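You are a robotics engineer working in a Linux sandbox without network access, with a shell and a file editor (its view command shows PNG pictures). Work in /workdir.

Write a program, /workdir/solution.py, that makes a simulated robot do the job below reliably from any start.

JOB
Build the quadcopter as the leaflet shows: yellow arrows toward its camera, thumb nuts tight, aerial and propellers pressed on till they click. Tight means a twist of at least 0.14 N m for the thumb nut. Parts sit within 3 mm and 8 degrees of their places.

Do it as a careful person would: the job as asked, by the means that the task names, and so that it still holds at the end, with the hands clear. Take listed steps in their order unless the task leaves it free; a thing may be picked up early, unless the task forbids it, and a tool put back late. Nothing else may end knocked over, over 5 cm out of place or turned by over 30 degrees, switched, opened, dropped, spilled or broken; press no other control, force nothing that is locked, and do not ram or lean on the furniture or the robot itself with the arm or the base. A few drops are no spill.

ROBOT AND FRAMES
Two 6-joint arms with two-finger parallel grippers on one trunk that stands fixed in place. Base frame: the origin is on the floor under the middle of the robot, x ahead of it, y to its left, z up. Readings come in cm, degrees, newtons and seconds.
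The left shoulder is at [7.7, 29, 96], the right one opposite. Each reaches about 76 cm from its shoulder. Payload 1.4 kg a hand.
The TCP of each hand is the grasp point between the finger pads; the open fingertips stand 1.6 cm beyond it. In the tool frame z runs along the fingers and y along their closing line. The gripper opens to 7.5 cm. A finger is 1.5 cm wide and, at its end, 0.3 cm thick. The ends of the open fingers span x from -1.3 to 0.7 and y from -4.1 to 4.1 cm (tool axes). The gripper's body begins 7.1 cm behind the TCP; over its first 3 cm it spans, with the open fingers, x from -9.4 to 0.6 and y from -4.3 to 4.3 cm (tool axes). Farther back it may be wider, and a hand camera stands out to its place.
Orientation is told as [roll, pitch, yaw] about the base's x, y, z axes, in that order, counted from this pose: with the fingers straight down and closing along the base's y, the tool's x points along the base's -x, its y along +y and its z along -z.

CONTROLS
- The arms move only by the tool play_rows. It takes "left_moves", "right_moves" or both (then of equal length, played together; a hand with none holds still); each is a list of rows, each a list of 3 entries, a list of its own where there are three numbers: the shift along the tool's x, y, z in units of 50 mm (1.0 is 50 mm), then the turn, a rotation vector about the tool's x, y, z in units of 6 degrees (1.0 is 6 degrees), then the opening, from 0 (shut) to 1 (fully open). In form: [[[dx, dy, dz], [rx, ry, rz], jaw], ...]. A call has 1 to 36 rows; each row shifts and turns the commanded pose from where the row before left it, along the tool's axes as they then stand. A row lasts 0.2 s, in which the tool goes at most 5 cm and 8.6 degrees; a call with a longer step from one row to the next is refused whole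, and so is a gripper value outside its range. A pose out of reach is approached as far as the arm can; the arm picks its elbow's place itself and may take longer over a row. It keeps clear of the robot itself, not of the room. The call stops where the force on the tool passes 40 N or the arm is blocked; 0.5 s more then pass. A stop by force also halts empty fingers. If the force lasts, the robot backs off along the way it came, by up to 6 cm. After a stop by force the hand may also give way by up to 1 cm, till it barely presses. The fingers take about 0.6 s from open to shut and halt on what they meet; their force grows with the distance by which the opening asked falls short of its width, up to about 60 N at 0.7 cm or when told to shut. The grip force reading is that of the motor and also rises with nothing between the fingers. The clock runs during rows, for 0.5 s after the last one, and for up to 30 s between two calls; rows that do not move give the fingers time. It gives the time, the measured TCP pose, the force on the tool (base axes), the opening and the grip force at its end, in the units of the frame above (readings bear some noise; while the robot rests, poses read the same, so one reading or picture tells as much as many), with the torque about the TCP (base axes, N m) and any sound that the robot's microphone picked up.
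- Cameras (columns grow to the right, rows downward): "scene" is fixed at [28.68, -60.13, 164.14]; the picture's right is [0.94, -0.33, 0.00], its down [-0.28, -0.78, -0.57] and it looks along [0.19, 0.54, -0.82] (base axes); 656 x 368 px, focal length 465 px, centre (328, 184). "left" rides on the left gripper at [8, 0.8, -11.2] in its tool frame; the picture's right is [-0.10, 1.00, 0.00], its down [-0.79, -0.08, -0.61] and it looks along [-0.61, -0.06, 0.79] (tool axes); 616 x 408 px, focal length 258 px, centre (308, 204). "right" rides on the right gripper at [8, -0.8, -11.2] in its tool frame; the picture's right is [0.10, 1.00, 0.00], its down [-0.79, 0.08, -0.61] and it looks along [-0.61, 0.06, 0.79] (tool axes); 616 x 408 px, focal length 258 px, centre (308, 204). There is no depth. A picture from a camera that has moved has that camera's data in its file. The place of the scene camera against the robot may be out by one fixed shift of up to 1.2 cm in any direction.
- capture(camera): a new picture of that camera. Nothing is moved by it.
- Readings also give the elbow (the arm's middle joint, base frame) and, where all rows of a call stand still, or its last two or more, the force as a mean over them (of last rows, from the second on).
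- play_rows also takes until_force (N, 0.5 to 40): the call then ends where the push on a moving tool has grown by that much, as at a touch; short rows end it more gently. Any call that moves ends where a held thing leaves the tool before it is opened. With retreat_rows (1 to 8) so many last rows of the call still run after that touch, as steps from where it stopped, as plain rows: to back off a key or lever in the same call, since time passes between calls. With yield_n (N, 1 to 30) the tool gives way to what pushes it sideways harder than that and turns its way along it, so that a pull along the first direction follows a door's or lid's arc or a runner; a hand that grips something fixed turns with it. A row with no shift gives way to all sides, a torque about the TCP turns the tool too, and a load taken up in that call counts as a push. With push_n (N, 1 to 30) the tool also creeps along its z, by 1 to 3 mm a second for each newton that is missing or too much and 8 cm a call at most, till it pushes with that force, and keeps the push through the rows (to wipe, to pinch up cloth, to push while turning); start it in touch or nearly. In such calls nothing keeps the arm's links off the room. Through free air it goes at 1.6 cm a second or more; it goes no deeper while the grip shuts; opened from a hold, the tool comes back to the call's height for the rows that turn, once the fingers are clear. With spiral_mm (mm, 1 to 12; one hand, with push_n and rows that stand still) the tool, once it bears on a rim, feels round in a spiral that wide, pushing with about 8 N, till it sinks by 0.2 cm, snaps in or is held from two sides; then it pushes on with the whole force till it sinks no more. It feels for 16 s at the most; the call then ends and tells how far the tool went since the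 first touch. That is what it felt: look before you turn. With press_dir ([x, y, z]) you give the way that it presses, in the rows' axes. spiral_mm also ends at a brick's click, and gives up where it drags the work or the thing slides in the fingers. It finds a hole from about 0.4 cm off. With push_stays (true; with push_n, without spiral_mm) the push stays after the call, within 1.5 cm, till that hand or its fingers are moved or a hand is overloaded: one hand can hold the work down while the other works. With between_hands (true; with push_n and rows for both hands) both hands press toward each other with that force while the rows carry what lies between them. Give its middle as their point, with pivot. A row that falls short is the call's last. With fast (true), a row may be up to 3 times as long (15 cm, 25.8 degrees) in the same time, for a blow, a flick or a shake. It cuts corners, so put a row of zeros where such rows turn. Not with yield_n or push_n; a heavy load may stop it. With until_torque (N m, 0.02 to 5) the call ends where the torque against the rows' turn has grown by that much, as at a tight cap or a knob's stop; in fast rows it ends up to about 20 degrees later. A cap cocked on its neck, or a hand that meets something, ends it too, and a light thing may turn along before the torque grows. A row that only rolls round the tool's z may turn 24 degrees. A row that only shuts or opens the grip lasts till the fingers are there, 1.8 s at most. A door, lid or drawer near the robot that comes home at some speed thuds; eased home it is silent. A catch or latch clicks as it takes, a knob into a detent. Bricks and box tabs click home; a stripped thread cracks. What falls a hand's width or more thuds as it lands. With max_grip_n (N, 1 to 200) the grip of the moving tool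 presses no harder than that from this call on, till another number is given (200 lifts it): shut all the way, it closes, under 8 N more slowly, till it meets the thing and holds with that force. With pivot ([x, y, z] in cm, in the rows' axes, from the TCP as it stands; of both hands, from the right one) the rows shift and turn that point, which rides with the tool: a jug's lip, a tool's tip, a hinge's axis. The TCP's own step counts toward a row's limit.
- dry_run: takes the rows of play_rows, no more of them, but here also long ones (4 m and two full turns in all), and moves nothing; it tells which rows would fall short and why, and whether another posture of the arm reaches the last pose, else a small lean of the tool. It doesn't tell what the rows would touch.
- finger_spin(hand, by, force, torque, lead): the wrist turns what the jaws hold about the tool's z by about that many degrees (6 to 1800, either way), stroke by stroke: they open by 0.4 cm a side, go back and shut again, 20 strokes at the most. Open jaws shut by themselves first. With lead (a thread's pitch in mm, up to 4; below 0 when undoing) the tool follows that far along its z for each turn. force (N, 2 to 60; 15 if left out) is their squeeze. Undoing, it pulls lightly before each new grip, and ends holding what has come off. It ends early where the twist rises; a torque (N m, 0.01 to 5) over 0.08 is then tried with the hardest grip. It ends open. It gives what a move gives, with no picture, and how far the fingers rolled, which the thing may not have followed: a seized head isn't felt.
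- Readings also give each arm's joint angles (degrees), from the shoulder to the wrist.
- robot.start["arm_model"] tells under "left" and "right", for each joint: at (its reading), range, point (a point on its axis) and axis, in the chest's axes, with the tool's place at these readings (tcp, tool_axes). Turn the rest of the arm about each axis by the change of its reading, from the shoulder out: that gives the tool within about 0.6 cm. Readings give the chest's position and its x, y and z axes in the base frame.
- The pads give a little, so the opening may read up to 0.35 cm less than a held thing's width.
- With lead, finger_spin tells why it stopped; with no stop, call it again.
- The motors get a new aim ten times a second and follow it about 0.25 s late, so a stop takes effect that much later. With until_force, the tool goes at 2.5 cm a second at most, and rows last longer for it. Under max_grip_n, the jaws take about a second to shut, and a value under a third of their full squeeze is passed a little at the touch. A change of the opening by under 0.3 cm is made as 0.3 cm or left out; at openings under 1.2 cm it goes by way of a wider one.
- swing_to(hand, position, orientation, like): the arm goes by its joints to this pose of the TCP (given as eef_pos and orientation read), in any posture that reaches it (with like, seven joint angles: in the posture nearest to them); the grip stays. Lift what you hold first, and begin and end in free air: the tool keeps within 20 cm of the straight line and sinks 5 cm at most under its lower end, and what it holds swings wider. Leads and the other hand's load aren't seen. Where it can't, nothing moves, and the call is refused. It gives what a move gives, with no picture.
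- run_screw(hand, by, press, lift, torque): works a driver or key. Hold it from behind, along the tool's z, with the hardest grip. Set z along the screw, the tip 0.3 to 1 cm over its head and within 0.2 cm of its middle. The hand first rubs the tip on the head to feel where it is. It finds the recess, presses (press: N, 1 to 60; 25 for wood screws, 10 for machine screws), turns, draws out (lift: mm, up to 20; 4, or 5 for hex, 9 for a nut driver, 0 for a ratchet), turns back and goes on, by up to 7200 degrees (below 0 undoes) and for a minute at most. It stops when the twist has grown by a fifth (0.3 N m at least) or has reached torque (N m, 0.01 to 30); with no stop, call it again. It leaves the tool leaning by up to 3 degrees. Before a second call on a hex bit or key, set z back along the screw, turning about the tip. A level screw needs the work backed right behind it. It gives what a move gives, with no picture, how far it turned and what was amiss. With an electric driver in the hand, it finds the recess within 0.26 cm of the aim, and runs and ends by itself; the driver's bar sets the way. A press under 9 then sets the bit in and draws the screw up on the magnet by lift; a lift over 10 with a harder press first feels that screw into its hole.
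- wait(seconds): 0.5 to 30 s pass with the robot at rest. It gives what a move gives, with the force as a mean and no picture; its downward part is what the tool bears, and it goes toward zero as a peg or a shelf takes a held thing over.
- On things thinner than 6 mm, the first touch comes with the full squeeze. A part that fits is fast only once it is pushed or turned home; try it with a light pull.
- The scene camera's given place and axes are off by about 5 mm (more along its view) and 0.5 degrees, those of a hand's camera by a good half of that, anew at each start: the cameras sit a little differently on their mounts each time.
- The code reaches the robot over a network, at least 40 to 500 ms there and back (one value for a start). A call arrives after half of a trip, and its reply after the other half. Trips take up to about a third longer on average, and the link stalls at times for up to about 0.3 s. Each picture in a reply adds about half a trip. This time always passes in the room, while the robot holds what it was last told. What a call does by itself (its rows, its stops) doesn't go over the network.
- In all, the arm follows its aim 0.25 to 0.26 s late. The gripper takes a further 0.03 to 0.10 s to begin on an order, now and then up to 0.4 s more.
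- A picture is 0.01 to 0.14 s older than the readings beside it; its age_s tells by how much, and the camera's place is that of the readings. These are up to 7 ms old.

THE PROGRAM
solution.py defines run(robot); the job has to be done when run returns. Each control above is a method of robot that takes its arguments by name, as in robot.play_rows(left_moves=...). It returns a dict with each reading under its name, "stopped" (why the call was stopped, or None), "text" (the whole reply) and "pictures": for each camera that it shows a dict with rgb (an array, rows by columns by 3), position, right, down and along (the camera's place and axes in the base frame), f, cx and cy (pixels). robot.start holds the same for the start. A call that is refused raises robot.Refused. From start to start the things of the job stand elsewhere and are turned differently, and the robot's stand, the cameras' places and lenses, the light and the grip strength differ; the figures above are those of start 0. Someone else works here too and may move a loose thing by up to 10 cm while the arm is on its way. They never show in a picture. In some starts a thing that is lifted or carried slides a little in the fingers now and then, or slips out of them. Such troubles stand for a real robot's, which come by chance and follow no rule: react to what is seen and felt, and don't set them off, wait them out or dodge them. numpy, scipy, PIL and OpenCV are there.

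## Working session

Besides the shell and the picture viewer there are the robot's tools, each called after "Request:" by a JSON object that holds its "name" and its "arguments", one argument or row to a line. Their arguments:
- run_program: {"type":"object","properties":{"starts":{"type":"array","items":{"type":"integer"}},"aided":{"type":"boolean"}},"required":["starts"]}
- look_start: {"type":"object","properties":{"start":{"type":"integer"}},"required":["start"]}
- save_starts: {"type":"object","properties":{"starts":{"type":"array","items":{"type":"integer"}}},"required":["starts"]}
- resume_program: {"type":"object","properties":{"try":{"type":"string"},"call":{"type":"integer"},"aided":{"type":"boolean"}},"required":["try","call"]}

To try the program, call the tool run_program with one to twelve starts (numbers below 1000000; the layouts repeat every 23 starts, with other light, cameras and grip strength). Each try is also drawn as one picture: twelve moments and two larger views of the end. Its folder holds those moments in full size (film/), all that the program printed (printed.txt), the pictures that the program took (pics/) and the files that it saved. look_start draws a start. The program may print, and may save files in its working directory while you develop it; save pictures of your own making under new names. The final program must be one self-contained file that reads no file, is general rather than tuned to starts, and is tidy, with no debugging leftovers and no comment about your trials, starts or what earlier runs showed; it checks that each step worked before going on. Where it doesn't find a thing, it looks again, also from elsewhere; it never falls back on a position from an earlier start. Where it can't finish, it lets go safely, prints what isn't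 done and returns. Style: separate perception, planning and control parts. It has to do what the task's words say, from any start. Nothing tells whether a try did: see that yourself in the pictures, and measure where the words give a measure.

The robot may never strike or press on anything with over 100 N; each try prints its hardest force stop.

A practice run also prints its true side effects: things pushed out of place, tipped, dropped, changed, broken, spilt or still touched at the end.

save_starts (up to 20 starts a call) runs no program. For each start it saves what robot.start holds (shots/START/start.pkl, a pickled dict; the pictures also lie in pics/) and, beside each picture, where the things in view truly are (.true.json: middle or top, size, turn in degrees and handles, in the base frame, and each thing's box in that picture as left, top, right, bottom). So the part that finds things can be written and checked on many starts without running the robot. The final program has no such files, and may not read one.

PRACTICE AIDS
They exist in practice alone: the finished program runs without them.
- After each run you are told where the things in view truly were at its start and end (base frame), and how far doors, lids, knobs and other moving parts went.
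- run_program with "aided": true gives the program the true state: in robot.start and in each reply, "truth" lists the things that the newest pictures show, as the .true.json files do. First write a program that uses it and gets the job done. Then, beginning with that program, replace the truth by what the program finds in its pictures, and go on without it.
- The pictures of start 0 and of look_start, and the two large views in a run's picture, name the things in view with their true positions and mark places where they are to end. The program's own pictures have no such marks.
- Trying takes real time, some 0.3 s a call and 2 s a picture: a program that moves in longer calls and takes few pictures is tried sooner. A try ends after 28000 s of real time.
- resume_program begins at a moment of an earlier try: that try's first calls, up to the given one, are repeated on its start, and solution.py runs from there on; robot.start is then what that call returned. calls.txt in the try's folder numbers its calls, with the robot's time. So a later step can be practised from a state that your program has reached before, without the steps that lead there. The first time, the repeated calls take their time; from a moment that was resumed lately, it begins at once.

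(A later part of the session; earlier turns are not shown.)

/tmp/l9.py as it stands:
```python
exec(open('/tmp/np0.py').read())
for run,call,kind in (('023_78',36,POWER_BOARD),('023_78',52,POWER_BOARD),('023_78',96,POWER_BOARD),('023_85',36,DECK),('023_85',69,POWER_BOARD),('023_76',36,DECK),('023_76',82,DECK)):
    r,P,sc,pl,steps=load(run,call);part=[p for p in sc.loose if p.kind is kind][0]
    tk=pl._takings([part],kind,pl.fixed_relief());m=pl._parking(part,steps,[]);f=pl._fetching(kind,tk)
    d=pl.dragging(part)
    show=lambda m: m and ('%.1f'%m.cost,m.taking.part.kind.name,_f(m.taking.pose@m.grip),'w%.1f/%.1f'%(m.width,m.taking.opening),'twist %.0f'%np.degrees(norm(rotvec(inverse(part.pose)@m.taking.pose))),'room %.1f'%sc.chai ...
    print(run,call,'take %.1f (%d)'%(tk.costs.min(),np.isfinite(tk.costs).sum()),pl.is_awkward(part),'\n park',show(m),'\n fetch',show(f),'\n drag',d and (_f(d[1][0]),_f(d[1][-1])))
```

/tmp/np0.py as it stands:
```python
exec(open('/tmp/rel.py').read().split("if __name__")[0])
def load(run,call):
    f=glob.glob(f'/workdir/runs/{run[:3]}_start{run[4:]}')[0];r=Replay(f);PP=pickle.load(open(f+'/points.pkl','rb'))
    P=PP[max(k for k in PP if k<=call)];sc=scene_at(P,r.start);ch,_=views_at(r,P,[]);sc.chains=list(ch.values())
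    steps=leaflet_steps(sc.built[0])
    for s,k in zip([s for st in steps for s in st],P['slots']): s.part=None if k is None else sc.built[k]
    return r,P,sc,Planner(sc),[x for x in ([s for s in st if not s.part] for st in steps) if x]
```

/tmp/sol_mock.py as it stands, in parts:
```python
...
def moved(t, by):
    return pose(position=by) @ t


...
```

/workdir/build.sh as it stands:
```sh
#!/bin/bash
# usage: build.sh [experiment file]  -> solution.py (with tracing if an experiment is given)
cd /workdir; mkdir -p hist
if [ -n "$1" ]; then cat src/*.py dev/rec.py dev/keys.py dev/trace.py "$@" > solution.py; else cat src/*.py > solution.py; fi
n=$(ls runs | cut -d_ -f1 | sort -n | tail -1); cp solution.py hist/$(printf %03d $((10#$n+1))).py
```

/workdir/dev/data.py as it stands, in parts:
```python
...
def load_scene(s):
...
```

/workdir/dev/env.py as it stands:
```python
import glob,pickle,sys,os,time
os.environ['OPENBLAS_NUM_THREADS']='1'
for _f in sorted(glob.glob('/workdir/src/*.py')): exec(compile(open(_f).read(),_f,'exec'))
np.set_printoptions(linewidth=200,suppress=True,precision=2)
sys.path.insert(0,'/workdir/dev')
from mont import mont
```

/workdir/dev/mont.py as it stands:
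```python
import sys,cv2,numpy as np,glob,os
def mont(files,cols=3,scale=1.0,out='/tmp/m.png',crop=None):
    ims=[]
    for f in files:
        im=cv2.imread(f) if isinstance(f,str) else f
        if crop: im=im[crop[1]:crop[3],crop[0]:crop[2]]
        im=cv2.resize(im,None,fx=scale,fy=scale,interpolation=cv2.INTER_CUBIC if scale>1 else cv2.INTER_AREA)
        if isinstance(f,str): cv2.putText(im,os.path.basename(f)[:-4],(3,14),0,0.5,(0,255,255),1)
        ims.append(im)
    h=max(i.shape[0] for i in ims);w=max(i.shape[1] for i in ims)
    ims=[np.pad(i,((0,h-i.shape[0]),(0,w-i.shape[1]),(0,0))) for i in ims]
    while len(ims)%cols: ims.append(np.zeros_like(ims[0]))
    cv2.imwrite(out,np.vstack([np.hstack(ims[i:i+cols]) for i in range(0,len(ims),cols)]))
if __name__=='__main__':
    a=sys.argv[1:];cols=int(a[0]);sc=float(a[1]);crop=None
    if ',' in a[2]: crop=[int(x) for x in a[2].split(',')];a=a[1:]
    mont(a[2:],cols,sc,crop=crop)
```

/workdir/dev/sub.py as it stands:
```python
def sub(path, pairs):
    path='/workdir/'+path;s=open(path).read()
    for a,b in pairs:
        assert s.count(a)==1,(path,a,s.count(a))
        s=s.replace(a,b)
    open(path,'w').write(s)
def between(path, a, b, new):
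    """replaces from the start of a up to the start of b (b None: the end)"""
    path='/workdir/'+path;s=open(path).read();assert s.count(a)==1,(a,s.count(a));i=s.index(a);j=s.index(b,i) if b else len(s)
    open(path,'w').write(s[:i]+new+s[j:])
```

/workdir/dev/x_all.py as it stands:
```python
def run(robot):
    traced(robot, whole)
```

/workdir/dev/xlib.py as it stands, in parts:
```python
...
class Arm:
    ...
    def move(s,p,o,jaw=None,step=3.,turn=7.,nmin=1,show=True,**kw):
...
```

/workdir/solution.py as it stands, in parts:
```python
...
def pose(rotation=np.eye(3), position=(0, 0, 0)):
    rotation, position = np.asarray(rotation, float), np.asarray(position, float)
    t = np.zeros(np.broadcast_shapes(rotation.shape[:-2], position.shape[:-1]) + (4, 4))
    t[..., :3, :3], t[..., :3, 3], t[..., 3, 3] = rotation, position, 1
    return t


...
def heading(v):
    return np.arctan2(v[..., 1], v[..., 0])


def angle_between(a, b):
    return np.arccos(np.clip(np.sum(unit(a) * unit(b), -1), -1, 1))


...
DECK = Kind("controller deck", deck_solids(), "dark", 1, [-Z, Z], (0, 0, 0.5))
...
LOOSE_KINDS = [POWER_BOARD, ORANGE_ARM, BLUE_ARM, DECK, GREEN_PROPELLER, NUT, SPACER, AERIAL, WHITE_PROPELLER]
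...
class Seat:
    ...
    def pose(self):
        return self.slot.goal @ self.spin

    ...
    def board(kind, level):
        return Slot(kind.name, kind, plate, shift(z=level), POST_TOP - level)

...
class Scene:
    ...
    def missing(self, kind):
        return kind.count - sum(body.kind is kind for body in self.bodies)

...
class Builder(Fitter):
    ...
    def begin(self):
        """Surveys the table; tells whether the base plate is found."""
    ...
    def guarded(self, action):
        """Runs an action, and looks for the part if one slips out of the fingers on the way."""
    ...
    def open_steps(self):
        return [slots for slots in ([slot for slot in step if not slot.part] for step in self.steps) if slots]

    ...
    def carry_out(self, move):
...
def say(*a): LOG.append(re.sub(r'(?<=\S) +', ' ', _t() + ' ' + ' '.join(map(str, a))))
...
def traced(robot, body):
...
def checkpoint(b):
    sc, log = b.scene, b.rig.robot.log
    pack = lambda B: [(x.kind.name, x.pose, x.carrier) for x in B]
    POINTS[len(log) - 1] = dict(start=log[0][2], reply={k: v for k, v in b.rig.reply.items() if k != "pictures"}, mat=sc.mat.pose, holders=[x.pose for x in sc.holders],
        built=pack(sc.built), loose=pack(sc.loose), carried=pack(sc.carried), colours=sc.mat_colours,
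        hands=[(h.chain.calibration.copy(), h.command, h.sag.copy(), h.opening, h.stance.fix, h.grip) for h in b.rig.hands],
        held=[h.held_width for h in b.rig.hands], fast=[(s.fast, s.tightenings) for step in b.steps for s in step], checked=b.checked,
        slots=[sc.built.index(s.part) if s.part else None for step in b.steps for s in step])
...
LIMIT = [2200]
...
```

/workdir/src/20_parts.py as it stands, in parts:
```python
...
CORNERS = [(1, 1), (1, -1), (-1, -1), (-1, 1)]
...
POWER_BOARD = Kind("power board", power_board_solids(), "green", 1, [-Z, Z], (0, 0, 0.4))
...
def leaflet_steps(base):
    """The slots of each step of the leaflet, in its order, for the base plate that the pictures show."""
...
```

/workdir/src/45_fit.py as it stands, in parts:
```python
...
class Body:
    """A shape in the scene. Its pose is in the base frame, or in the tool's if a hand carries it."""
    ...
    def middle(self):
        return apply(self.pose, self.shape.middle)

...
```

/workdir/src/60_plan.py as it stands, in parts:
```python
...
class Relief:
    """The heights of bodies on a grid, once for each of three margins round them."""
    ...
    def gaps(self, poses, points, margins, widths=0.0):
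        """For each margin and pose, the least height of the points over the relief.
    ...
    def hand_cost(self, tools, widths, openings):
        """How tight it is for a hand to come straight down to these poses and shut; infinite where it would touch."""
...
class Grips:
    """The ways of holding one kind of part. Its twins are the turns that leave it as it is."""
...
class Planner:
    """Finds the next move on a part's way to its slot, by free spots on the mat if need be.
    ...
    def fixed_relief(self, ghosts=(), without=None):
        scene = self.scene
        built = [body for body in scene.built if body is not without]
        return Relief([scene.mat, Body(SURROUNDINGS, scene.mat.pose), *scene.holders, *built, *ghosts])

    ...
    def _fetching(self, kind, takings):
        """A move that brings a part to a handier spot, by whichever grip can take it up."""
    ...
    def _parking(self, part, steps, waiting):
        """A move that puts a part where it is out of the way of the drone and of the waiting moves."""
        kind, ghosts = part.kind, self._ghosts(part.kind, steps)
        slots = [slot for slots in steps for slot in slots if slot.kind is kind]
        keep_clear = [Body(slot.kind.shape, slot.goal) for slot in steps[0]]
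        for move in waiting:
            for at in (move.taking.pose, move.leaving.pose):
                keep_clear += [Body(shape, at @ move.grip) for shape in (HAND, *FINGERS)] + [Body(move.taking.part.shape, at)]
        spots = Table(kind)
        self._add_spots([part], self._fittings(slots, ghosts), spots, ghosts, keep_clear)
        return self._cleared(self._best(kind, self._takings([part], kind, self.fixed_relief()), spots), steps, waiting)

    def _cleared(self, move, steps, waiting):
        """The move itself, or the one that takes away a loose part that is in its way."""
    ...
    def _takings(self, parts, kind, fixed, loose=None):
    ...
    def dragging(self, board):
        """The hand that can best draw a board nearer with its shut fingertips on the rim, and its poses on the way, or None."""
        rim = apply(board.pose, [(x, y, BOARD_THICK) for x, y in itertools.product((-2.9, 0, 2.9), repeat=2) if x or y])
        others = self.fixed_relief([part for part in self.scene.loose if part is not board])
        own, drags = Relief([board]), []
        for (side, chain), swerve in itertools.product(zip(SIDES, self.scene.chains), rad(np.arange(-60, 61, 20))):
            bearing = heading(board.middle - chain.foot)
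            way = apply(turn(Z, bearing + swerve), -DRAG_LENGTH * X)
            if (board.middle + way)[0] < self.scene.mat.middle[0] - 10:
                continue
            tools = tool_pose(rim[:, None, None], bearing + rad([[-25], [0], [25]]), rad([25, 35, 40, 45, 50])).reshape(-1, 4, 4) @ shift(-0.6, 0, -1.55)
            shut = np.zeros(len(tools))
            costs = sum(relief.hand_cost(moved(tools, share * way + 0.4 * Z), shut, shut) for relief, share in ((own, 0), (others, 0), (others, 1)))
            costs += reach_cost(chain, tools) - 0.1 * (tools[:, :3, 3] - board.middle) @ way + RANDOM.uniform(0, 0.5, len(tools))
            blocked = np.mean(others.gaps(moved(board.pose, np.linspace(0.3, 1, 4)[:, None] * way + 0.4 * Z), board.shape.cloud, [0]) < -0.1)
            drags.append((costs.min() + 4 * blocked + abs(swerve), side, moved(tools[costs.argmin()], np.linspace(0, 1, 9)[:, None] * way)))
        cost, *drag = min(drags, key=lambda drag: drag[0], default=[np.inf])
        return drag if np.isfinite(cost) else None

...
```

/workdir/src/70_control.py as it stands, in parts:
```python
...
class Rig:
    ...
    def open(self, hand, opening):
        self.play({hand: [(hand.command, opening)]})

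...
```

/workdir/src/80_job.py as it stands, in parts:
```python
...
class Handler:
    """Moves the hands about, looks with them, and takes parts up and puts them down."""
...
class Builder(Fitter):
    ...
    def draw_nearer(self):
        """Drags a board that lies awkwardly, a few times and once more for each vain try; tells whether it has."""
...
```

```bash
cd /workdir; head -8 /tmp/np.py | tail -2 | cut -c1-80; sed -n '1,/^_f=/p' /tmp/np.py > /tmp/np0.py; python3 /tmp/l9.py
```

```text
    return r,P,sc,Planner(sc),[x for x in ([s for s in st if not s.part] for st 
_f=lambda T:'(%.1f,%.1f,%.1f) L%.0f b%.0f' % (*T[:3, 3], np.degrees(np.arctan2(-
023_78 36 take 17.7 (3) True 
 park None 
 fetch ('17.7', 'power board', '(75.2,-31.6,77.0) L54 b-15', 'w3.2/6.0', 'twist 24', 'room 0.6', '(43.4,6.2,77.7) L54 b32') 
 drag ('(71.6,-32.6,77.1) L50 b-2', '(69.4,-28.6,77.1) L50 b-2')
023_78 52 take 15.4 (8) False 
 park None 
 fetch ('15.4', 'power board', '(75.1,-32.3,76.9) L54 b-6', 'w3.2/6.0', 'twist 33', 'room 0.9', '(44.9,7.1,77.3) L55 b31') 
 drag ('(71.2,-33.1,77.3) L50 b23', '(68.8,-36.9,77.3) L50 b23')
023_78 96 take 13.5 (10) False 
 park None 
 fetch ('13.5', 'power board', '(74.3,-34.0,77.3) L54 b23', 'w3.4/6.2', 'twist 25', 'room 0.2', '(42.6,6.2,77.2) L59 b30') 
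 drag ('(70.9,-33.4,77.3) L50 b23', '(68.5,-37.2,77.3) L50 b23')
023_85 36 take 9.1 (1) True 
 park None 
 fetch ('9.1', 'controller deck', '(75.8,-18.7,78.0) L58 b-2', 'w1.5/3.2', 'twist 24', 'room 0.4', '(44.5,0.5,78.5) L61 b12') 
 drag ('(71.0,-19.9,77.1) L50 b-17', '(67.2,-17.6,77.1) L50 b-17')
023_85 69 take 7.6 (4) False 
 park ('13.7', 'green propeller', '(56.1,-4.8,77.2) L-28 b-91', 'w1.6/2.6', 'twist 133', 'room 2.8', '(40.0,0.1,77.8) L55 b44') 
 fetch ('7.6', 'power board', '(69.2,-5.4,77.2) L55 b47', 'w3.2/6.0', 'twist 24', 'room 1.2', '(45.6,-0.4,77.2) L55 b29') 
 drag ('(65.5,-7.1,76.8) L50 b47', '(61.3,-5.6,76.8) L50 b47')
023_76 36 take 3.9 (18) False 
 park None 
 fetch ('3.9', 'controller deck', '(74.1,-28.9,78.2) L54 b-4', 'w1.5/3.2', 'twist 0', 'room 1.6', '(44.0,-13.4,78.2) L65 b3') 
 drag ('(71.3,-27.1,77.2) L45 b-0', '(69.1,-23.2,77.2) L45 b-0')
023_76 82 take 3.0 (25) False 
 park ('11.0', 'controller deck', '(72.3,-28.0,78.4) L50 b1', 'w1.5/3.2', 'twist 0', 'room 2.2', '(43.7,-14.1,78.4) L50 b1') 
 fetch ('3.0', 'controller deck', '(72.3,-28.0,78.4) L50 b1', 'w1.5/3.2', 'twist 0', 'room 2.2', '(44.3,-14.4,78.5) L50 b-4') 
 drag ('(69.2,-27.2,76.8) L45 b1', '(64.7,-27.2,76.8) L45 b1')
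```

```bash
cd /workdir; cat /tmp/mall.sh; cat /tmp/m2.py; ./build.sh dev/x_all.py; (/tmp/mall.sh 9 & /tmp/mall.sh 16; wait); for n in 9 16; do echo == $n; grep -E "DRAG|MOVE|END|Error|given up" /tmp/mock_$n.txt | cut -c1-140 | head -50; done
```

```text
#!/bin/bash
n=$1
python3 /tmp/m2.py $n > /tmp/mock_$n.txt 2>&1
echo "$n moves $(grep -c MOVE /tmp/mock_$n.txt) nm $(grep -c 'NO MOVE' /tmp/mock_$n.txt) false $(grep -c False /tmp/mock_$n.txt) tb $(grep -c Trace /tmp/mock_$n.txt) $(head -1 /tmp/mock_$n.txt | cut -c1-120) $(tail -1 /tmp/mock_$n.txt | cut -c1-80)"
# runs the built solution.py against the replayed survey + kinematic mock, as a smoke test
import sys,pickle,glob,os
os.environ['OPENBLAS_NUM_THREADS']='1'
os.chdir('/tmp');exec(open('/workdir/solution.py').read());exec(open('/workdir/dev/data.py').read())
src=open('/workdir/dev/mock.py').read();exec(src[src.index('class Mock'):src.index('def mocked')])
n=int(sys.argv[1]);m=Mock(n)
def _begin(b):
    ch,V,sc=load_scene(n)
    for h in b.rig.hands: h.chain.calibration=ch[h.side].calibration;h.stance.refresh()
    sc.chains=[h.chain for h in b.rig.hands];sc.built[0].pose=shift(*sc.built[0].pose[:3,3])@turn(Z,heading(sc.built[0].pose[:3,0]))
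    b.scene=sc;b.planner=Planner(sc);b.steps=leaflet_steps(sc.built[0]);sc.carried=[];sc.mat_colours={};b.go_home();return True
Builder.begin=_begin
exec(src[src.index('agreement=lambda'):])
run(m);print('\n'.join(l for l in LOG if len(sys.argv)>2 or 'MOVE' in l or 'Trace' in l or 'False' in l));print(m.clock,m.worst)
9 moves 13 nm 5 false 4 tb 0 undone: ["power board isn't fitted", "front left spacer isn't fitted", "front right spacer isn't fitted", "rear right sp 694.6499999999997 []
16 moves 16 nm 5 false 9 tb 0 undone: ["controller deck isn't fitted", "front left thumb nut isn't fitted", "front right thumb nut isn't fitted", "rea 806.3999999999999 []
== 9
 111.2 #64 MOVE controller deck right (59.8,-11.6,77.2) L40 b80 -> (59.6,-12.3,77.1) L40 b27 spot cost 6.1
 133.2 #80 MOVE thumb nut right (49.1,-5.1,77.0) L0 b-79 -> (44.5,-3.8,77.0) L-0 b85 spot cost 6.0
 157.5 #96 MOVE blue motor arm left (55.8,38.2,77.4) L46 b-78 -> (61.6,-3.0,77.4) L45 b-45 rear left blue motor arm cost 4.2
 185.6 #121 MOVE blue motor arm left (41.8,34.6,77.7) L20 b90 -> (45.1,8.8,77.2) L12 b-135 spot cost 11.2
 215.1 #138 MOVE blue motor arm right (41.5,5.2,76.7) L53 b45 -> (60.5,6.1,77.9) L45 b45 rear right blue motor arm cost 5.3
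 244.2 #163 MOVE orange motor arm left (46.4,43.4,77.0) L18 b91 -> (51.3,7.2,78.1) L30 b-45 front right orange motor arm cost 3.5
 274.7 #188 MOVE orange motor arm left (71.5,36.8,79.4) L53 b-28 -> (53.6,-18.7,79.1) L56 b-36 spot cost 13.7
 298.8 #205 MOVE orange motor arm right (54.2,-23.8,77.2) L12 b-95 -> (50.6,-3.9,77.9) L20 b45 front left orange motor arm cost 1.7
 338.5 #236 NO MOVE
 403.7 #284 NO MOVE
 471.6 #333 NO MOVE
 546.9 #382 NO MOVE
 622.4 #431 NO MOVE
== 16
 106.2 #64 MOVE blue motor arm left (41.6,47.9,77.4) L40 b-66 -> (61.3,6.6,77.4) L40 b-45 rear left blue motor arm cost 3.2
 133.4 #88 MOVE blue motor arm left (55.4,43.5,76.9) L49 b-65 -> (60.4,15.8,77.9) L40 b45 rear right blue motor arm cost 6.8
 164.9 #113 MOVE orange motor arm left (48.9,46.7,77.6) L20 b90 -> (50.3,17.7,77.6) L20 b-45 front right orange motor arm cost 1.0
 194.3 #138 MOVE orange motor arm left (66.8,39.1,79.6) L45 b-1 -> (52.7,37.7,79.3) L44 b-21 spot cost 8.7
 213.9 #154 MOVE orange motor arm left (52.7,42.5,76.9) L-2 b-81 -> (50.9,6.4,77.8) L-10 b-135 front left orange motor arm cost 1.4
 258.9 #186 MOVE power board right (69.2,-5.3,77.3) L55 b47 -> (41.8,8.6,77.2) L55 b54 spot cost 16.5
 283.0 #203 MOVE power board left (42.5,9.5,77.2) L20 b-126 -> (56.0,11.7,80.0) L20 b-0 power board cost 1.2
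 323.7 #234 MOVE spacer left (47.8,27.4,77.1) L30 b-87 -> (58.6,14.5,80.1) L30 b15 rear right spacer cost 1.2
 351.8 #259 MOVE spacer left (39.8,27.2,77.1) L30 b-18 -> (58.6,8.9,80.1) L30 b-15 rear left spacer cost 1.2
 378.6 #284 MOVE spacer left (44.8,37.0,77.1) L25 b79 -> (52.6,8.6,80.2) L25 b15 front left spacer cost 1.1
 406.9 #309 MOVE spacer left (43.1,19.5,77.1) L30 b18 -> (53.3,15.4,80.1) L30 b-90 front right spacer cost 1.2
 448.4 #339 NO MOVE
 511.8 #387 NO MOVE
 582.7 #436 NO MOVE
 651.5 #484 NO MOVE
 727.6 #533 NO MOVE
```

```bash
cd /workdir; cat > /tmp/l9.py <<'EOF'
exec(open('/tmp/np0.py').read())
for run,call,kind in (('023_78',36,POWER_BOARD),('023_78',52,POWER_BOARD),('023_78',96,POWER_BOARD)):
    r,P,sc,pl,steps=load(run,call);part=[p for p in sc.loose if p.kind is kind][0]
    tk=pl._takings([part],kind,pl.fixed_relief());move=pl._fetching(kind,tk)
    poses = np.array([move.taking.pose, move.leaving.pose])
    widths, openings = np.full(2, move.width), np.array([move.taking.opening, move.width + 2 * Grips.LEAST_PLAY])
    for other in sc.loose:
        if other is not part:
            relief=Relief([other]);c=relief.hand_cost(poses @ move.grip, widths, openings)
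            if np.isinf(c.sum()):
                m=pl._parking(other,steps,[move]);print(call,other.kind.name,other.middle,c,m and (m.cost,m.taking.part.kind.name),pl._takings([other],other.kind,pl.fixed_relief()).costs.min())
    print(pl._cleared(move,steps,[]) is not None)
EOF
python3 /tmp/l9.py; python3 - <<'EOF'
exec(open('/workdir/dev/env.py').read());exec(open('/workdir/dev/data.py').read())
ch,V,sc=load_scene(9);sc.chains=list(ch.values());pl=Planner(sc);steps=leaflet_steps(sc.built[0])
part=[p for p in sc.loose if p.kind is POWER_BOARD][0]
for k in range(3):
    tk=pl._takings([part],part.kind,pl.fixed_relief());move=pl._fetching(part.kind,tk);print(tk.costs.min(),move and move.cost, move and pl._cleared(move,steps[1:],[]) is not None)
print([(p.kind.name,p.middle) for p in sc.loose if p.middle[1]<-15])
EOF
```

```text
36 green propeller [ 58.58 -29.02  75.82] [inf  0.] (np.float64(10.65966112121758), 'green propeller') 1.6993709240642412
True
52 green propeller [ 58.57 -28.96  76.01] [inf  0.] (np.float64(10.382040205967307), 'green propeller') 1.6838344879564986
True
True
17.641590290817536 17.641590290817536 True
17.641590290817536 17.641590290817536 True
17.641590290817536 17.641590290817536 True
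[('power board', array([ 76.59, -32.38,  75.65])), ('green propeller', array([ 58.65, -29.16,  75.8 ])), ('green propeller', array([ 49.61, -33.58,  75.83])), ('thumb nut', array([ 48.52, -17.5 ,  75.65])), ('thumb nut', array([ 36.79, -17.92,  75.65])), ('white propeller', array([ 46.04, -34.03,  76.62])), ('white propeller', array([ 37.95, -31.55,  75.82]))]
```

```bash
cd /workdir; sed -n '/agreement=lambda/,$p' dev/mock.py | cut -c1-200; cat > /tmp/e3.py <<'EOF'
exec(open('/workdir/dev/sub.py').read())
sub('src/60_plan.py',[('''        keep_clear = [Body(slot.kind.shape, slot.goal) for slot in steps[0]]
''','''        keep_clear = [Body(slot.kind.shape, slot.goal) for slot in steps[0]]
        keep_clear += [Body(ghost.shape, moved(ghost.pose, [x / 2, y / 2, 0])) for ghost in ghosts[:4] for x, y in CORNERS]
''')])
EOF
python3 /tmp/e3.py; grep -n "^CORNERS\|CORNERS =" src/*.py
```

```text
agreement=lambda *a:0.5
_take=Handler.take
def _mock_take(s,h,mv):
    s.rig.robot._r.grip=mv.width-.1;return _take(s,h,mv)
Builder.take=_mock_take
def _holds(s,at):
    if s.part: s.part.pose=s.goal
    return s.part is not None
Slot.holds=_holds
Hand.learn=lambda *a:None
Hand.FRICTION=Hand.FRICTION*1e-3
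_K=[1.0]
Chain.lead=(lambda f: lambda *a,**k: _K[0]*f(*a,**k))(Chain.lead)
def _stiff(f):
    def g(*a):
        _K[0]=1e-3
        try: return f(*a)
        finally: _K[0]=1.0
    return g
Fitter.lower=_stiff(Fitter.lower)
Fitter.holds_fast=(lambda f: lambda *a: f(*a) or True)(Fitter.holds_fast)
Seat.aside_of=lambda s,at:0
src/20_parts.py:14:CORNERS = [(1, 1), (1, -1), (-1, -1), (-1, 1)]
```

```bash
cd /workdir; cat > /tmp/e3.py <<'EOF'
exec(open('/workdir/dev/sub.py').read())
sub('src/60_plan.py',[('''        keep_clear = [Body(slot.kind.shape, slot.goal) for slot in steps[0]]
        keep_clear += [Body(ghost.shape, moved(ghost.pose, [x / 2, y / 2, 0])) for ghost in ghosts[:4] for x, y in CORNERS]
''','''        keep_clear = [Body(slot.kind.shape, moved(slot.goal, [x / 2, y / 2, 0])) for slot in steps[0] for x, y in CORNERS]
''')])
EOF
python3 /tmp/e3.py; cat >> dev/mock.py <<'EOF'
Handler.lose=lambda s,p:None
def _drag(s,b,side,t,f=Handler.drag):
    f(s,b,side,t)
    if n!=9: b.pose=moved(b.pose,.7*(t[-1]-t[0])[:3,3])
Handler.drag=_drag
EOF
sed -i "s/or 'MOVE' in l/or 'MOVE' in l or 'DRAG' in l/" /tmp/m2.py; ./build.sh dev/x_all.py; (/tmp/mall.sh 9 & /tmp/mall.sh 16; wait); for n in 9 16; do echo == $n; grep -E "DRAG|MOVE|END|Error|given up" /tmp/mock_$n.txt | grep -vE "spacer|thumb" | cut -c1-140 | head -50; done
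```

```text
16 moves 25 nm 0 false 34 tb 0 undone: ["front left thumb nut isn't known to be fast", "front right thumb nut isn't known to be fast", "rear right thum 1277.999999999999 []
9 moves 27 nm 0 false 34 tb 0 undone: ["front left thumb nut isn't known to be fast", "front right thumb nut isn't known to be fast", "rear right thum 1339.9499999999987 []
== 9
   2.5 #1 DRAG power board [ 76.59 -32.38 75.65] right (71.8,-32.8,77.1) L45 b-2 (69.7,-28.8,77.1) L45 b-2
  12.8 #6 DRAG power board [ 76.59 -32.38 75.65] right (71.7,-32.8,77.1) L50 b-2 (69.6,-28.8,77.1) L50 b-2
  22.0 #11 MOVE controller deck right (59.8,-11.6,77.2) L40 b80 -> (58.2,-11.3,77.1) L40 b24 spot cost 6.1
  67.1 #43 MOVE blue motor arm left (55.8,38.2,77.4) L46 b-78 -> (61.6,-3.0,77.4) L45 b-45 rear left blue motor arm cost 4.2
  94.1 #67 MOVE blue motor arm left (41.8,34.6,77.7) L20 b90 -> (45.1,5.8,77.2) L12 b-145 spot cost 11.6
 121.9 #83 MOVE blue motor arm right (41.9,3.5,76.8) L58 b35 -> (61.3,6.9,77.8) L50 b45 rear right blue motor arm cost 4.7
 150.7 #107 MOVE orange motor arm left (46.4,43.4,77.0) L18 b91 -> (51.3,7.2,78.1) L30 b-45 front right orange motor arm cost 3.5
 180.8 #132 MOVE orange motor arm left (71.5,36.8,79.4) L53 b-28 -> (47.4,-3.1,79.1) L56 b-11 spot cost 12.7
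 204.5 #149 MOVE orange motor arm right (48.5,-3.1,79.8) L2 b-71 -> (47.1,-7.4,79.8) L10 b45 front left orange motor arm cost 8.2
 244.6 #180 MOVE green propeller right (57.1,-29.1,76.9) L43 b-3 -> (44.4,-24.6,78.1) L-30 b87 spot cost 10.8
 269.2 #198 MOVE power board right (75.3,-31.8,77.0) L54 b-15 -> (54.8,2.0,79.9) L60 b0 power board cost 14.9
 431.7 #333 MOVE controller deck right (58.2,-11.3,77.1) L40 b24 -> (55.9,2.1,82.4) L40 b0 controller deck cost 1.1
1109.2 #710 MOVE aerial left (64.6,36.3,77.6) L-27 b-111 -> (47.8,34.1,77.6) L-27 b105 spot cost 11.8
1135.9 #727 MOVE aerial left (47.6,34.6,77.3) L-23 b-75 -> (57.6,2.5,87.7) L50 b-75 aerial cost 2.6
1167.6 #750 MOVE green propeller right (44.1,-24.9,77.1) L10 b-3 -> (48.3,-14.4,77.1) L10 b-43 spot cost 9.2
1187.1 #766 MOVE green propeller left (47.9,-13.9,76.9) L40 b-43 -> (64.8,11.6,81.6) L40 b-15 rear right green propeller cost 4.3
1217.7 #790 MOVE white propeller right (46.0,-33.0,77.4) L45 b-90 -> (64.7,-7.4,81.5) L45 b15 rear left white propeller cost 4.8
1247.8 #813 MOVE green propeller right (50.2,-33.6,77.4) L-3 b-4 -> (52.8,-30.2,77.3) L0 b98 spot cost 16.3
1271.3 #831 MOVE green propeller right (52.7,-29.3,77.1) L-35 b98 -> (46.2,-7.9,82.1) L55 b30 front left green propeller cost 7.9
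1302.4 #856 MOVE white propeller right (39.0,-31.1,77.2) L-25 b20 -> (46.5,10.0,81.9) L65 b60 front right white propeller cost 9.2
== 16
   2.5 #1 DRAG controller deck [ 76.12 -19.53 76.29] right (71.3,-20.5,77.1) L50 b33 (69.6,-24.7,77.1) L50 b33
  13.2 #6 MOVE blue motor arm left (41.6,47.9,77.4) L40 b-66 -> (61.3,6.6,77.4) L40 b-45 rear left blue motor arm cost 3.2
  39.7 #30 MOVE blue motor arm left (55.4,43.5,76.9) L49 b-65 -> (60.4,15.8,77.9) L40 b45 rear right blue motor arm cost 6.8
  71.3 #55 MOVE orange motor arm left (48.9,46.7,77.6) L20 b90 -> (50.3,17.7,77.6) L20 b-45 front right orange motor arm cost 1.0
 100.6 #80 MOVE orange motor arm left (66.8,39.1,79.6) L45 b-1 -> (53.3,38.1,79.3) L44 b-27 spot cost 8.7
 120.4 #96 MOVE orange motor arm left (53.9,42.9,76.9) L-2 b-87 -> (50.9,6.4,77.8) L-10 b-135 front left orange motor arm cost 1.4
 161.6 #126 MOVE power board right (69.2,-5.3,77.3) L55 b47 -> (41.9,7.7,77.2) L55 b53 spot cost 16.5
 185.7 #143 MOVE power board left (42.7,8.6,77.2) L20 b-127 -> (56.0,11.7,80.0) L20 b-0 power board cost 1.2
 351.9 #279 MOVE controller deck right (73.4,-23.7,76.9) L51 b19 -> (54.1,11.7,82.2) L55 b-0 controller deck cost 11.5
1044.1 #669 MOVE aerial left (61.9,26.3,77.3) L27 b17 -> (41.8,26.1,77.3) L27 b87 spot cost 9.7
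1067.1 #685 MOVE aerial left (41.8,26.4,77.4) L-33 b87 -> (57.0,11.4,87.8) L40 b30 aerial cost 1.9
1097.9 #709 MOVE green propeller right (56.2,-4.8,77.1) L-33 b-91 -> (43.6,-3.8,77.9) L50 b36 spot cost 14.2
1125.9 #728 MOVE green propeller left (43.8,-2.6,77.0) L35 b-54 -> (64.7,21.1,81.7) L35 b-15 rear right green propeller cost 3.6
1155.5 #752 MOVE white propeller right (45.5,-25.5,77.3) L50 b90 -> (64.4,1.9,81.4) L50 b30 rear left white propeller cost 5.2
1185.3 #775 MOVE green propeller right (52.2,-26.5,77.1) L-0 b73 -> (48.3,-19.4,77.0) L0 b6 spot cost 16.5
1206.6 #791 MOVE green propeller right (48.3,-18.0,77.1) L-30 b96 -> (45.6,2.2,82.0) L60 b15 front left green propeller cost 8.0
1239.3 #816 MOVE white propeller left (40.0,-23.2,77.4) L45 b-90 -> (46.0,21.3,81.5) L45 b-15 front right white propeller cost 4.1
```

```bash
cd /workdir; cat > /tmp/e3.py <<'EOF'
exec(open('/workdir/dev/sub.py').read())
sub('src/60_plan.py',[('''        others = self.fixed_relief([part for part in self.scene.loose if part is not board])
        own, drags = Relief([board]), []
''','''        loose, drags = [part for part in self.scene.loose if part is not board], []
        own, others, obstacles = Relief([board]), self.fixed_relief(loose), Relief([*self.scene.holders, *self.scene.built, *loose])
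'''),
('''blocked = np.mean(others.gaps(moved(board.pose, np.linspace(0.3, 1, 4)[:, None] * way + 0.4 * Z), board.shape.cloud, [0]) < -0.1)''',
'''blocked = np.mean(obstacles.gaps(moved(board.pose, np.linspace(0.3, 1, 4)[:, None] * way), board.shape.cloud, [0]) < -0.2)''')])
EOF
python3 /tmp/e3.py; cat > dev/x_brd.py <<'EOF'
def boards(b):
    LIMIT[0] = 240
    b.begin(); say("BEGUN", [(k.name, b.scene.missing(k)) for k in LOOSE_KINDS if b.scene.missing(k)]); checkpoint(b)
    kind = max((p for p in b.scene.loose if p.kind in (DECK, POWER_BOARD)), key=lambda p: p.middle[0]).kind
    for _ in range(9):
        parts = [p for p in b.scene.loose if p.kind is kind]
        if not parts:
            b.guarded(b.search); continue
        part = parts[0]
        say("AWKWARD", kind.name, part.middle, "yaw %.0f tilt %.0f" % (np.degrees(heading(part.pose[:3, 0])), np.degrees(angle_between(part.pose[:3, 2], Z))), "%.1f" % b.planner._takings([part], kind, b.planner.fixed_relief(), Relief([])).costs.min())
        if b.draw_nearer(): continue
        move = b.planner._cleared(b.planner._fetching(kind, b.planner._takings([part], kind, b.planner.fixed_relief())), b.open_steps(), [])
        if not move:
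            say("NO MOVE"); b.dead_ends += 1; continue
        b.guarded(lambda: b.carry_out(move)); b.guarded(b.empty_hands)
        if move.taking.part is part and not b.planner.tries[kind]: break
    say("END"); print("wall", _time.time())
def run(robot):
    print("wall", _time.time()); traced(robot, boards)
EOF
sed -i 's/for run,call,kind in .*/for run,call,kind in (("023_78",36,POWER_BOARD),("023_85",36,DECK),("023_76",36,DECK),("023_85",69,POWER_BOARD)):/' /tmp/l9.py; sed -i '4,$d' /tmp/l9.py; echo '    d=pl.dragging(part);print(run,d and (_f(d[1][0]),_f(d[1][-1])))' >> /tmp/l9.py; python3 /tmp/l9.py; ./build.sh dev/x_brd.py; python3 -c "import ast;ast.parse(open('/workdir/solution.py').read())"
```

```text
023_78 ('(71.6,-32.6,77.1) L50 b-2', '(69.4,-28.6,77.1) L50 b-2')
023_85 ('(71.1,-20.3,77.1) L45 b8', '(67.3,-17.9,77.1) L45 b8')
023_76 ('(70.8,-33.2,77.2) L50 b25', '(68.5,-37.1,77.2) L50 b25')
023_85 ('(65.5,-6.7,76.9) L45 b22', '(61.2,-5.3,76.9) L45 b22')
```

Request:
{"name": "run_program", "arguments": {
  "starts": [101,108,99]
}}

```text
start 101: the program ran to its end; ended at 152 s after 89 calls; force stops 0; side effects: none; picture: runs/024_start101/film.png
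truly, at the start (base frame, cm): motor arm middle [45.5, 42.6, 76.7], turned -89.0 degrees; motor arm middle [70.8, 31.4, 77.0], turned 80.0 degrees; motor arm middle [41.0, 37.3, 77.7], turned -90.0 degrees; motor arm middle [55.0, 37.3, 77.7], turned -90.0 degrees; power board middle [75.4, -32.4, 75.6], turned -129.0 degrees; spacer middle [38.8, 10.9, 76.1], turned 125.0 degrees; spacer middle [56.7, 12.9, 76.1], turned -60.0 degrees; spacer middle [42.1, 14.0, 76.1], turned 90.0 degrees; spacer middle [43.3, 0.1, 76.1], turned 116.0 degrees; controller deck middle [58.9, -11.1, 76.4], turned -10.0 degrees; thumb nut middle [47.5, -17.5, 75.6], turned 114.0 degrees; thumb nut middle [48.1, -5.3, 75.6], turned -19.0 degrees; thumb nut middle [35.8, -17.9, 75.6], turned 71.0 degrees; thumb nut middle [41.4, -9.8, 75.6], turned -138.0 degrees; satellite aerial middle [63.1, 33.8, 76.2], turned -50.0 degrees; propeller middle [36.9, -31.5, 75.8], turned 110.0 degrees
truly, at the end (base frame, cm): motor arm middle [45.5, 42.6, 76.7], turned -89.0 degrees; motor arm middle [70.8, 31.4, 77.0], turned 80.0 degrees; motor arm middle [41.0, 37.3, 77.7], turned -90.0 degrees; motor arm middle [55.0, 37.3, 77.7], turned -90.0 degrees; power board middle [46.2, 8.3, 75.8], turned -76.0 degrees; spacer middle [38.8, 10.9, 76.1], turned 125.0 degrees; spacer middle [56.7, 12.9, 76.1], turned -60.0 degrees; spacer middle [42.1, 14.0, 76.1], turned 90.0 degrees; spacer middle [43.3, 0.1, 76.1], turned 116.0 degrees; controller deck middle [58.9, -11.1, 76.4], turned -10.0 degrees; thumb nut middle [47.5, -17.5, 75.6], turned 114.0 degrees; thumb nut middle [48.1, -5.3, 75.6], turned -19.0 degrees; thumb nut middle [35.8, -17.9, 75.6], turned 71.0 degrees; thumb nut middle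 [41.4, -9.8, 75.6], turned -138.0 degrees; satellite aerial middle [63.1, 33.8, 76.2], turned -50.0 degrees; propeller middle [36.9, -31.5, 75.8], turned 110.0 degrees
wall 1798328615.0518656
wall 1798328854.1627402

start 108: the program ran to its end; ended at 171 s after 106 calls; force stops 0; side effects: none; picture: runs/024_start108/film.png
truly, at the start (base frame, cm): motor arm middle [48.0, 47.3, 77.7], turned -90.0 degrees; motor arm middle [64.5, 43.6, 77.0], turned -61.0 degrees; motor arm middle [41.0, 47.3, 77.7], turned -90.0 degrees; motor arm middle [54.9, 41.7, 77.0], turned -89.0 degrees; power board middle [69.2, -4.2, 75.8], turned 161.0 degrees; spacer middle [44.1, 37.8, 76.1], turned -34.0 degrees; spacer middle [43.0, 19.9, 76.1], turned -151.0 degrees; spacer middle [47.0, 27.0, 76.1], turned -5.0 degrees; spacer middle [39.6, 27.2, 76.1], turned 143.0 degrees; controller deck middle [75.5, -19.1, 76.2], turned -37.0 degrees; thumb nut middle [55.5, -8.4, 75.6], turned 142.0 degrees; thumb nut middle [39.8, -3.8, 75.6], turned 163.0 degrees; thumb nut middle [54.2, 4.6, 75.6], turned -139.0 degrees; thumb nut middle [61.9, -25.4, 76.1], turned -143.0 degrees; satellite aerial middle [59.4, 26.1, 76.2], turned -106.0 degrees; propeller middle [39.5, -24.0, 76.6], turned -90.0 degrees
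truly, at the end (base frame, cm): motor arm middle [51.2, 40.4, 77.0], turned -85.0 degrees; motor arm middle [64.5, 43.6, 77.0], turned -61.0 degrees; motor arm middle [41.0, 47.3, 77.7], turned -90.0 degrees; motor arm middle [54.9, 41.7, 77.0], turned -89.0 degrees; power board middle [69.2, -4.2, 75.8], turned 161.0 degrees; spacer middle [44.1, 37.8, 76.1], turned -34.0 degrees; spacer middle [43.0, 19.9, 76.1], turned -151.0 degrees; spacer middle [47.0, 27.0, 76.1], turned -5.0 degrees; spacer middle [39.6, 27.2, 76.1], turned 143.0 degrees; controller deck middle [44.5, 1.2, 76.4], turned -72.0 degrees; thumb nut middle [55.5, -8.4, 75.6], turned 142.0 degrees; thumb nut middle [39.8, -3.8, 75.6], turned 163.0 degrees; thumb nut middle [54.2, 4.6, 75.6], turned -139.0 degrees; thumb nut middle [61.9, -25.4, 76.1], turned -143.0 degrees; satellite aerial middle [59.4, 26.1, 76.2], turned -106.0 degrees; propeller middle [51.7, -26.0, 75.8], turned -106.0 degrees
wall 1798328614.5432248
wall 1798328878.1651075

start 99: the program ran to its end; ended at 90 s after 54 calls; force stops 0; side effects: none; picture: runs/024_start99/film.png
truly, at the start (base frame, cm): motor arm middle [48.5, 34.1, 77.0], turned -79.0 degrees; motor arm middle [71.8, 33.5, 77.0], turned 107.0 degrees; motor arm middle [41.0, 37.3, 77.7], turned -90.0 degrees; motor arm middle [57.6, 16.1, 77.0], turned -106.0 degrees; power board middle [59.9, -10.9, 75.8], turned -78.0 degrees; spacer middle [40.9, 4.1, 76.1], turned 38.0 degrees; spacer middle [45.1, -2.0, 76.1], turned 32.0 degrees; spacer middle [45.8, 15.6, 76.1], turned -98.0 degrees; spacer middle [35.7, 17.0, 76.1], turned 83.0 degrees; controller deck middle [74.3, -30.8, 76.3], turned -5.0 degrees; thumb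 nut middle [53.6, -20.9, 75.6], turned 12.0 degrees; thumb nut middle [50.6, -11.4, 75.6], turned 128.0 degrees; thumb nut middle [52.0, -31.2, 75.6], turned 26.0 degrees; thumb nut middle [49.0, -21.6, 75.9], turned 17.0 degrees; satellite aerial middle [65.7, 7.9, 76.2], turned 121.0 degrees; propeller middle [41.6, -32.9, 75.8], turned 85.0 degrees
truly, at the end (base frame, cm): motor arm middle [48.5, 34.1, 77.0], turned -79.0 degrees; motor arm middle [71.8, 33.5, 77.0], turned 107.0 degrees; motor arm middle [41.0, 37.3, 77.7], turned -90.0 degrees; motor arm middle [57.6, 16.1, 77.0], turned -106.0 degrees; power board middle [59.9, -10.9, 75.8], turned -78.0 degrees; spacer middle [40.9, 4.1, 76.1], turned 38.0 degrees; spacer middle [45.1, -2.0, 76.1], turned 32.0 degrees; spacer middle [45.8, 15.6, 76.1], turned -98.0 degrees; spacer middle [35.7, 17.0, 76.1], turned 83.0 degrees; controller deck middle [44.4, -14.4, 76.4], turned 3.0 degrees; thumb nut middle [53.6, -20.9, 75.6], turned 12.0 degrees; thumb nut middle [50.6, -11.4, 75.6], turned 128.0 degrees; thumb nut middle [52.0, -31.2, 75.6], turned 26.0 degrees; thumb nut middle [49.0, -21.6, 75.9], turned 17.0 degrees; satellite aerial middle [65.7, 7.9, 76.2], turned 121.0 degrees; propeller middle [63.9, -35.8, 76.6], turned 85.0 degrees
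wall 1798328614.6464067
wall 1798328779.3368623
```

Request:
{"name": "run_program", "arguments": {
  "starts": [124,131,122]
}}

```text
start 124: the program ran to its end; ended at 186 s after 101 calls; force stops 0; side effects: none; picture: runs/025_start124/film.png
truly, at the start (base frame, cm): motor arm middle [45.5, 42.6, 76.7], turned -89.0 degrees; motor arm middle [70.8, 31.4, 77.0], turned 80.0 degrees; motor arm middle [41.0, 37.3, 77.7], turned -90.0 degrees; motor arm middle [55.0, 37.3, 77.7], turned -90.0 degrees; power board middle [75.4, -32.4, 75.6], turned -129.0 degrees; spacer middle [38.8, 10.9, 76.1], turned 125.0 degrees; spacer middle [56.7, 12.9, 76.1], turned -60.0 degrees; spacer middle [42.1, 14.0, 76.1], turned 90.0 degrees; spacer middle [43.3, 0.1, 76.1], turned 116.0 degrees; controller deck middle [58.9, -11.1, 76.4], turned -10.0 degrees; thumb nut middle [47.5, -17.5, 75.6], turned 114.0 degrees; thumb nut middle [48.1, -5.3, 75.6], turned -19.0 degrees; thumb nut middle [35.8, -17.9, 75.6], turned 71.0 degrees; thumb nut middle [41.4, -9.8, 75.6], turned -138.0 degrees; satellite aerial middle [63.1, 33.8, 76.2], turned -50.0 degrees; propeller middle [36.9, -31.5, 75.8], turned 110.0 degrees
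truly, at the end (base frame, cm): motor arm middle [45.5, 42.6, 76.7], turned -89.0 degrees; motor arm middle [70.8, 31.4, 77.0], turned 80.0 degrees; motor arm middle [41.0, 37.3, 77.7], turned -90.0 degrees; motor arm middle [55.0, 37.3, 77.7], turned -90.0 degrees; power board middle [45.7, 8.3, 75.8], turned -57.0 degrees; spacer middle [38.8, 10.9, 76.1], turned 125.0 degrees; spacer middle [56.7, 12.9, 76.1], turned -60.0 degrees; spacer middle [42.1, 14.0, 76.1], turned 90.0 degrees; spacer middle [43.3, 0.1, 76.1], turned 116.0 degrees; controller deck middle [58.9, -11.1, 76.4], turned -10.0 degrees; thumb nut middle [47.5, -17.5, 75.6], turned 114.0 degrees; thumb nut middle [48.1, -5.3, 75.6], turned -19.0 degrees; thumb nut middle [35.8, -17.9, 75.6], turned 71.0 degrees; thumb nut middle [41.4, -9.8, 75.6], turned -138.0 degrees; satellite aerial middle [63.1, 33.8, 76.2], turned -50.0 degrees; propeller middle [36.9, -31.5, 75.8], turned 110.0 degrees
wall 1798328943.4773798
wall 1798329283.1421218

start 131: the program ran to its end; ended at 126 s after 69 calls; force stops 0; side effects: none; picture: runs/025_start131/film.png
truly, at the start (base frame, cm): motor arm middle [48.0, 47.3, 77.7], turned -90.0 degrees; motor arm middle [64.5, 43.6, 77.0], turned -61.0 degrees; motor arm middle [41.0, 47.3, 77.7], turned -90.0 degrees; motor arm middle [55.0, 41.6, 77.0], turned -89.0 degrees; power board middle [69.2, -4.2, 75.8], turned 161.0 degrees; spacer middle [44.1, 37.8, 76.1], turned -34.0 degrees; spacer middle [43.0, 19.9, 76.1], turned -151.0 degrees; spacer middle [47.0, 27.0, 76.1], turned -5.0 degrees; spacer middle [39.6, 27.2, 76.1], turned 143.0 degrees; controller deck middle [75.5, -19.1, 76.2], turned -37.0 degrees; thumb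 nut middle [55.5, -8.4, 75.6], turned 142.0 degrees; thumb nut middle [39.8, -3.8, 75.6], turned 163.0 degrees; thumb nut middle [54.2, 4.6, 75.6], turned -140.0 degrees; thumb nut middle [61.9, -25.4, 76.1], turned -143.0 degrees; satellite aerial middle [59.4, 26.1, 76.2], turned -106.0 degrees; propeller middle [39.5, -24.0, 76.6], turned -90.0 degrees
truly, at the end (base frame, cm): motor arm middle [48.0, 47.3, 77.7], turned -90.0 degrees; motor arm middle [64.5, 43.6, 77.0], turned -61.0 degrees; motor arm middle [41.0, 47.3, 77.7], turned -90.0 degrees; motor arm middle [55.0, 41.6, 77.0], turned -89.0 degrees; power board middle [69.2, -4.2, 75.8], turned 161.0 degrees; spacer middle [44.1, 37.8, 76.1], turned -34.0 degrees; spacer middle [43.0, 19.9, 76.1], turned -151.0 degrees; spacer middle [47.0, 27.0, 76.1], turned -5.0 degrees; spacer middle [39.6, 27.2, 76.1], turned 143.0 degrees; controller deck middle [44.8, 1.1, 76.4], turned -78.0 degrees; thumb nut middle [55.5, -8.4, 75.6], turned 142.0 degrees; thumb nut middle [39.8, -3.8, 75.6], turned 163.0 degrees; thumb nut middle [54.2, 4.6, 75.6], turned -140.0 degrees; thumb nut middle [61.9, -25.4, 76.1], turned -143.0 degrees; satellite aerial middle [59.4, 26.1, 76.2], turned -106.0 degrees; propeller middle [39.5, -24.0, 76.6], turned -90.0 degrees
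wall 1798328936.7068717
wall 1798329183.4649277

start 122: the program ran to its end; ended at 93 s after 56 calls; force stops 0; side effects: none; picture: runs/025_start122/film.png
truly, at the start (base frame, cm): motor arm middle [48.5, 34.1, 77.0], turned -79.0 degrees; motor arm middle [71.8, 33.5, 77.0], turned 107.0 degrees; motor arm middle [41.0, 37.3, 77.7], turned -90.0 degrees; motor arm middle [57.6, 16.1, 77.0], turned -106.0 degrees; power board middle [59.9, -10.9, 75.8], turned -78.0 degrees; spacer middle [40.9, 4.1, 76.1], turned 38.0 degrees; spacer middle [45.1, -2.0, 76.1], turned 32.0 degrees; spacer middle [45.8, 15.6, 76.1], turned -98.0 degrees; spacer middle [35.7, 17.0, 76.1], turned 83.0 degrees; controller deck middle [74.3, -30.8, 76.3], turned -5.0 degrees; thumb nut middle [53.6, -20.9, 75.6], turned 12.0 degrees; thumb nut middle [50.6, -11.4, 75.6], turned 128.0 degrees; thumb nut middle [52.0, -31.2, 75.6], turned 26.0 degrees; thumb nut middle [49.0, -21.6, 75.9], turned 17.0 degrees; satellite aerial middle [65.7, 7.9, 76.2], turned 121.0 degrees; propeller middle [41.6, -32.9, 75.8], turned 85.0 degrees
truly, at the end (base frame, cm): motor arm middle [48.5, 34.1, 77.0], turned -79.0 degrees; motor arm middle [71.8, 33.5, 77.0], turned 107.0 degrees; motor arm middle [41.0, 37.3, 77.7], turned -90.0 degrees; motor arm middle [57.6, 16.1, 77.0], turned -106.0 degrees; power board middle [59.9, -10.9, 75.8], turned -78.0 degrees; spacer middle [40.9, 4.1, 76.1], turned 38.0 degrees; spacer middle [45.1, -2.0, 76.1], turned 32.0 degrees; spacer middle [45.8, 15.6, 76.1], turned -98.0 degrees; spacer middle [35.7, 17.0, 76.1], turned 83.0 degrees; controller deck middle [45.2, -15.6, 76.4], turned 16.0 degrees; thumb nut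 middle [53.6, -20.9, 75.6], turned 12.0 degrees; thumb nut middle [50.6, -11.4, 75.6], turned 128.0 degrees; thumb nut middle [52.0, -31.2, 75.6], turned 26.0 degrees; thumb nut middle [49.0, -21.6, 75.9], turned 17.0 degrees; satellite aerial middle [65.7, 7.9, 76.2], turned 121.0 degrees; propeller middle [41.6, -32.9, 75.8], turned 85.0 degrees
wall 1798328938.176215
wall 1798329116.2242749
```

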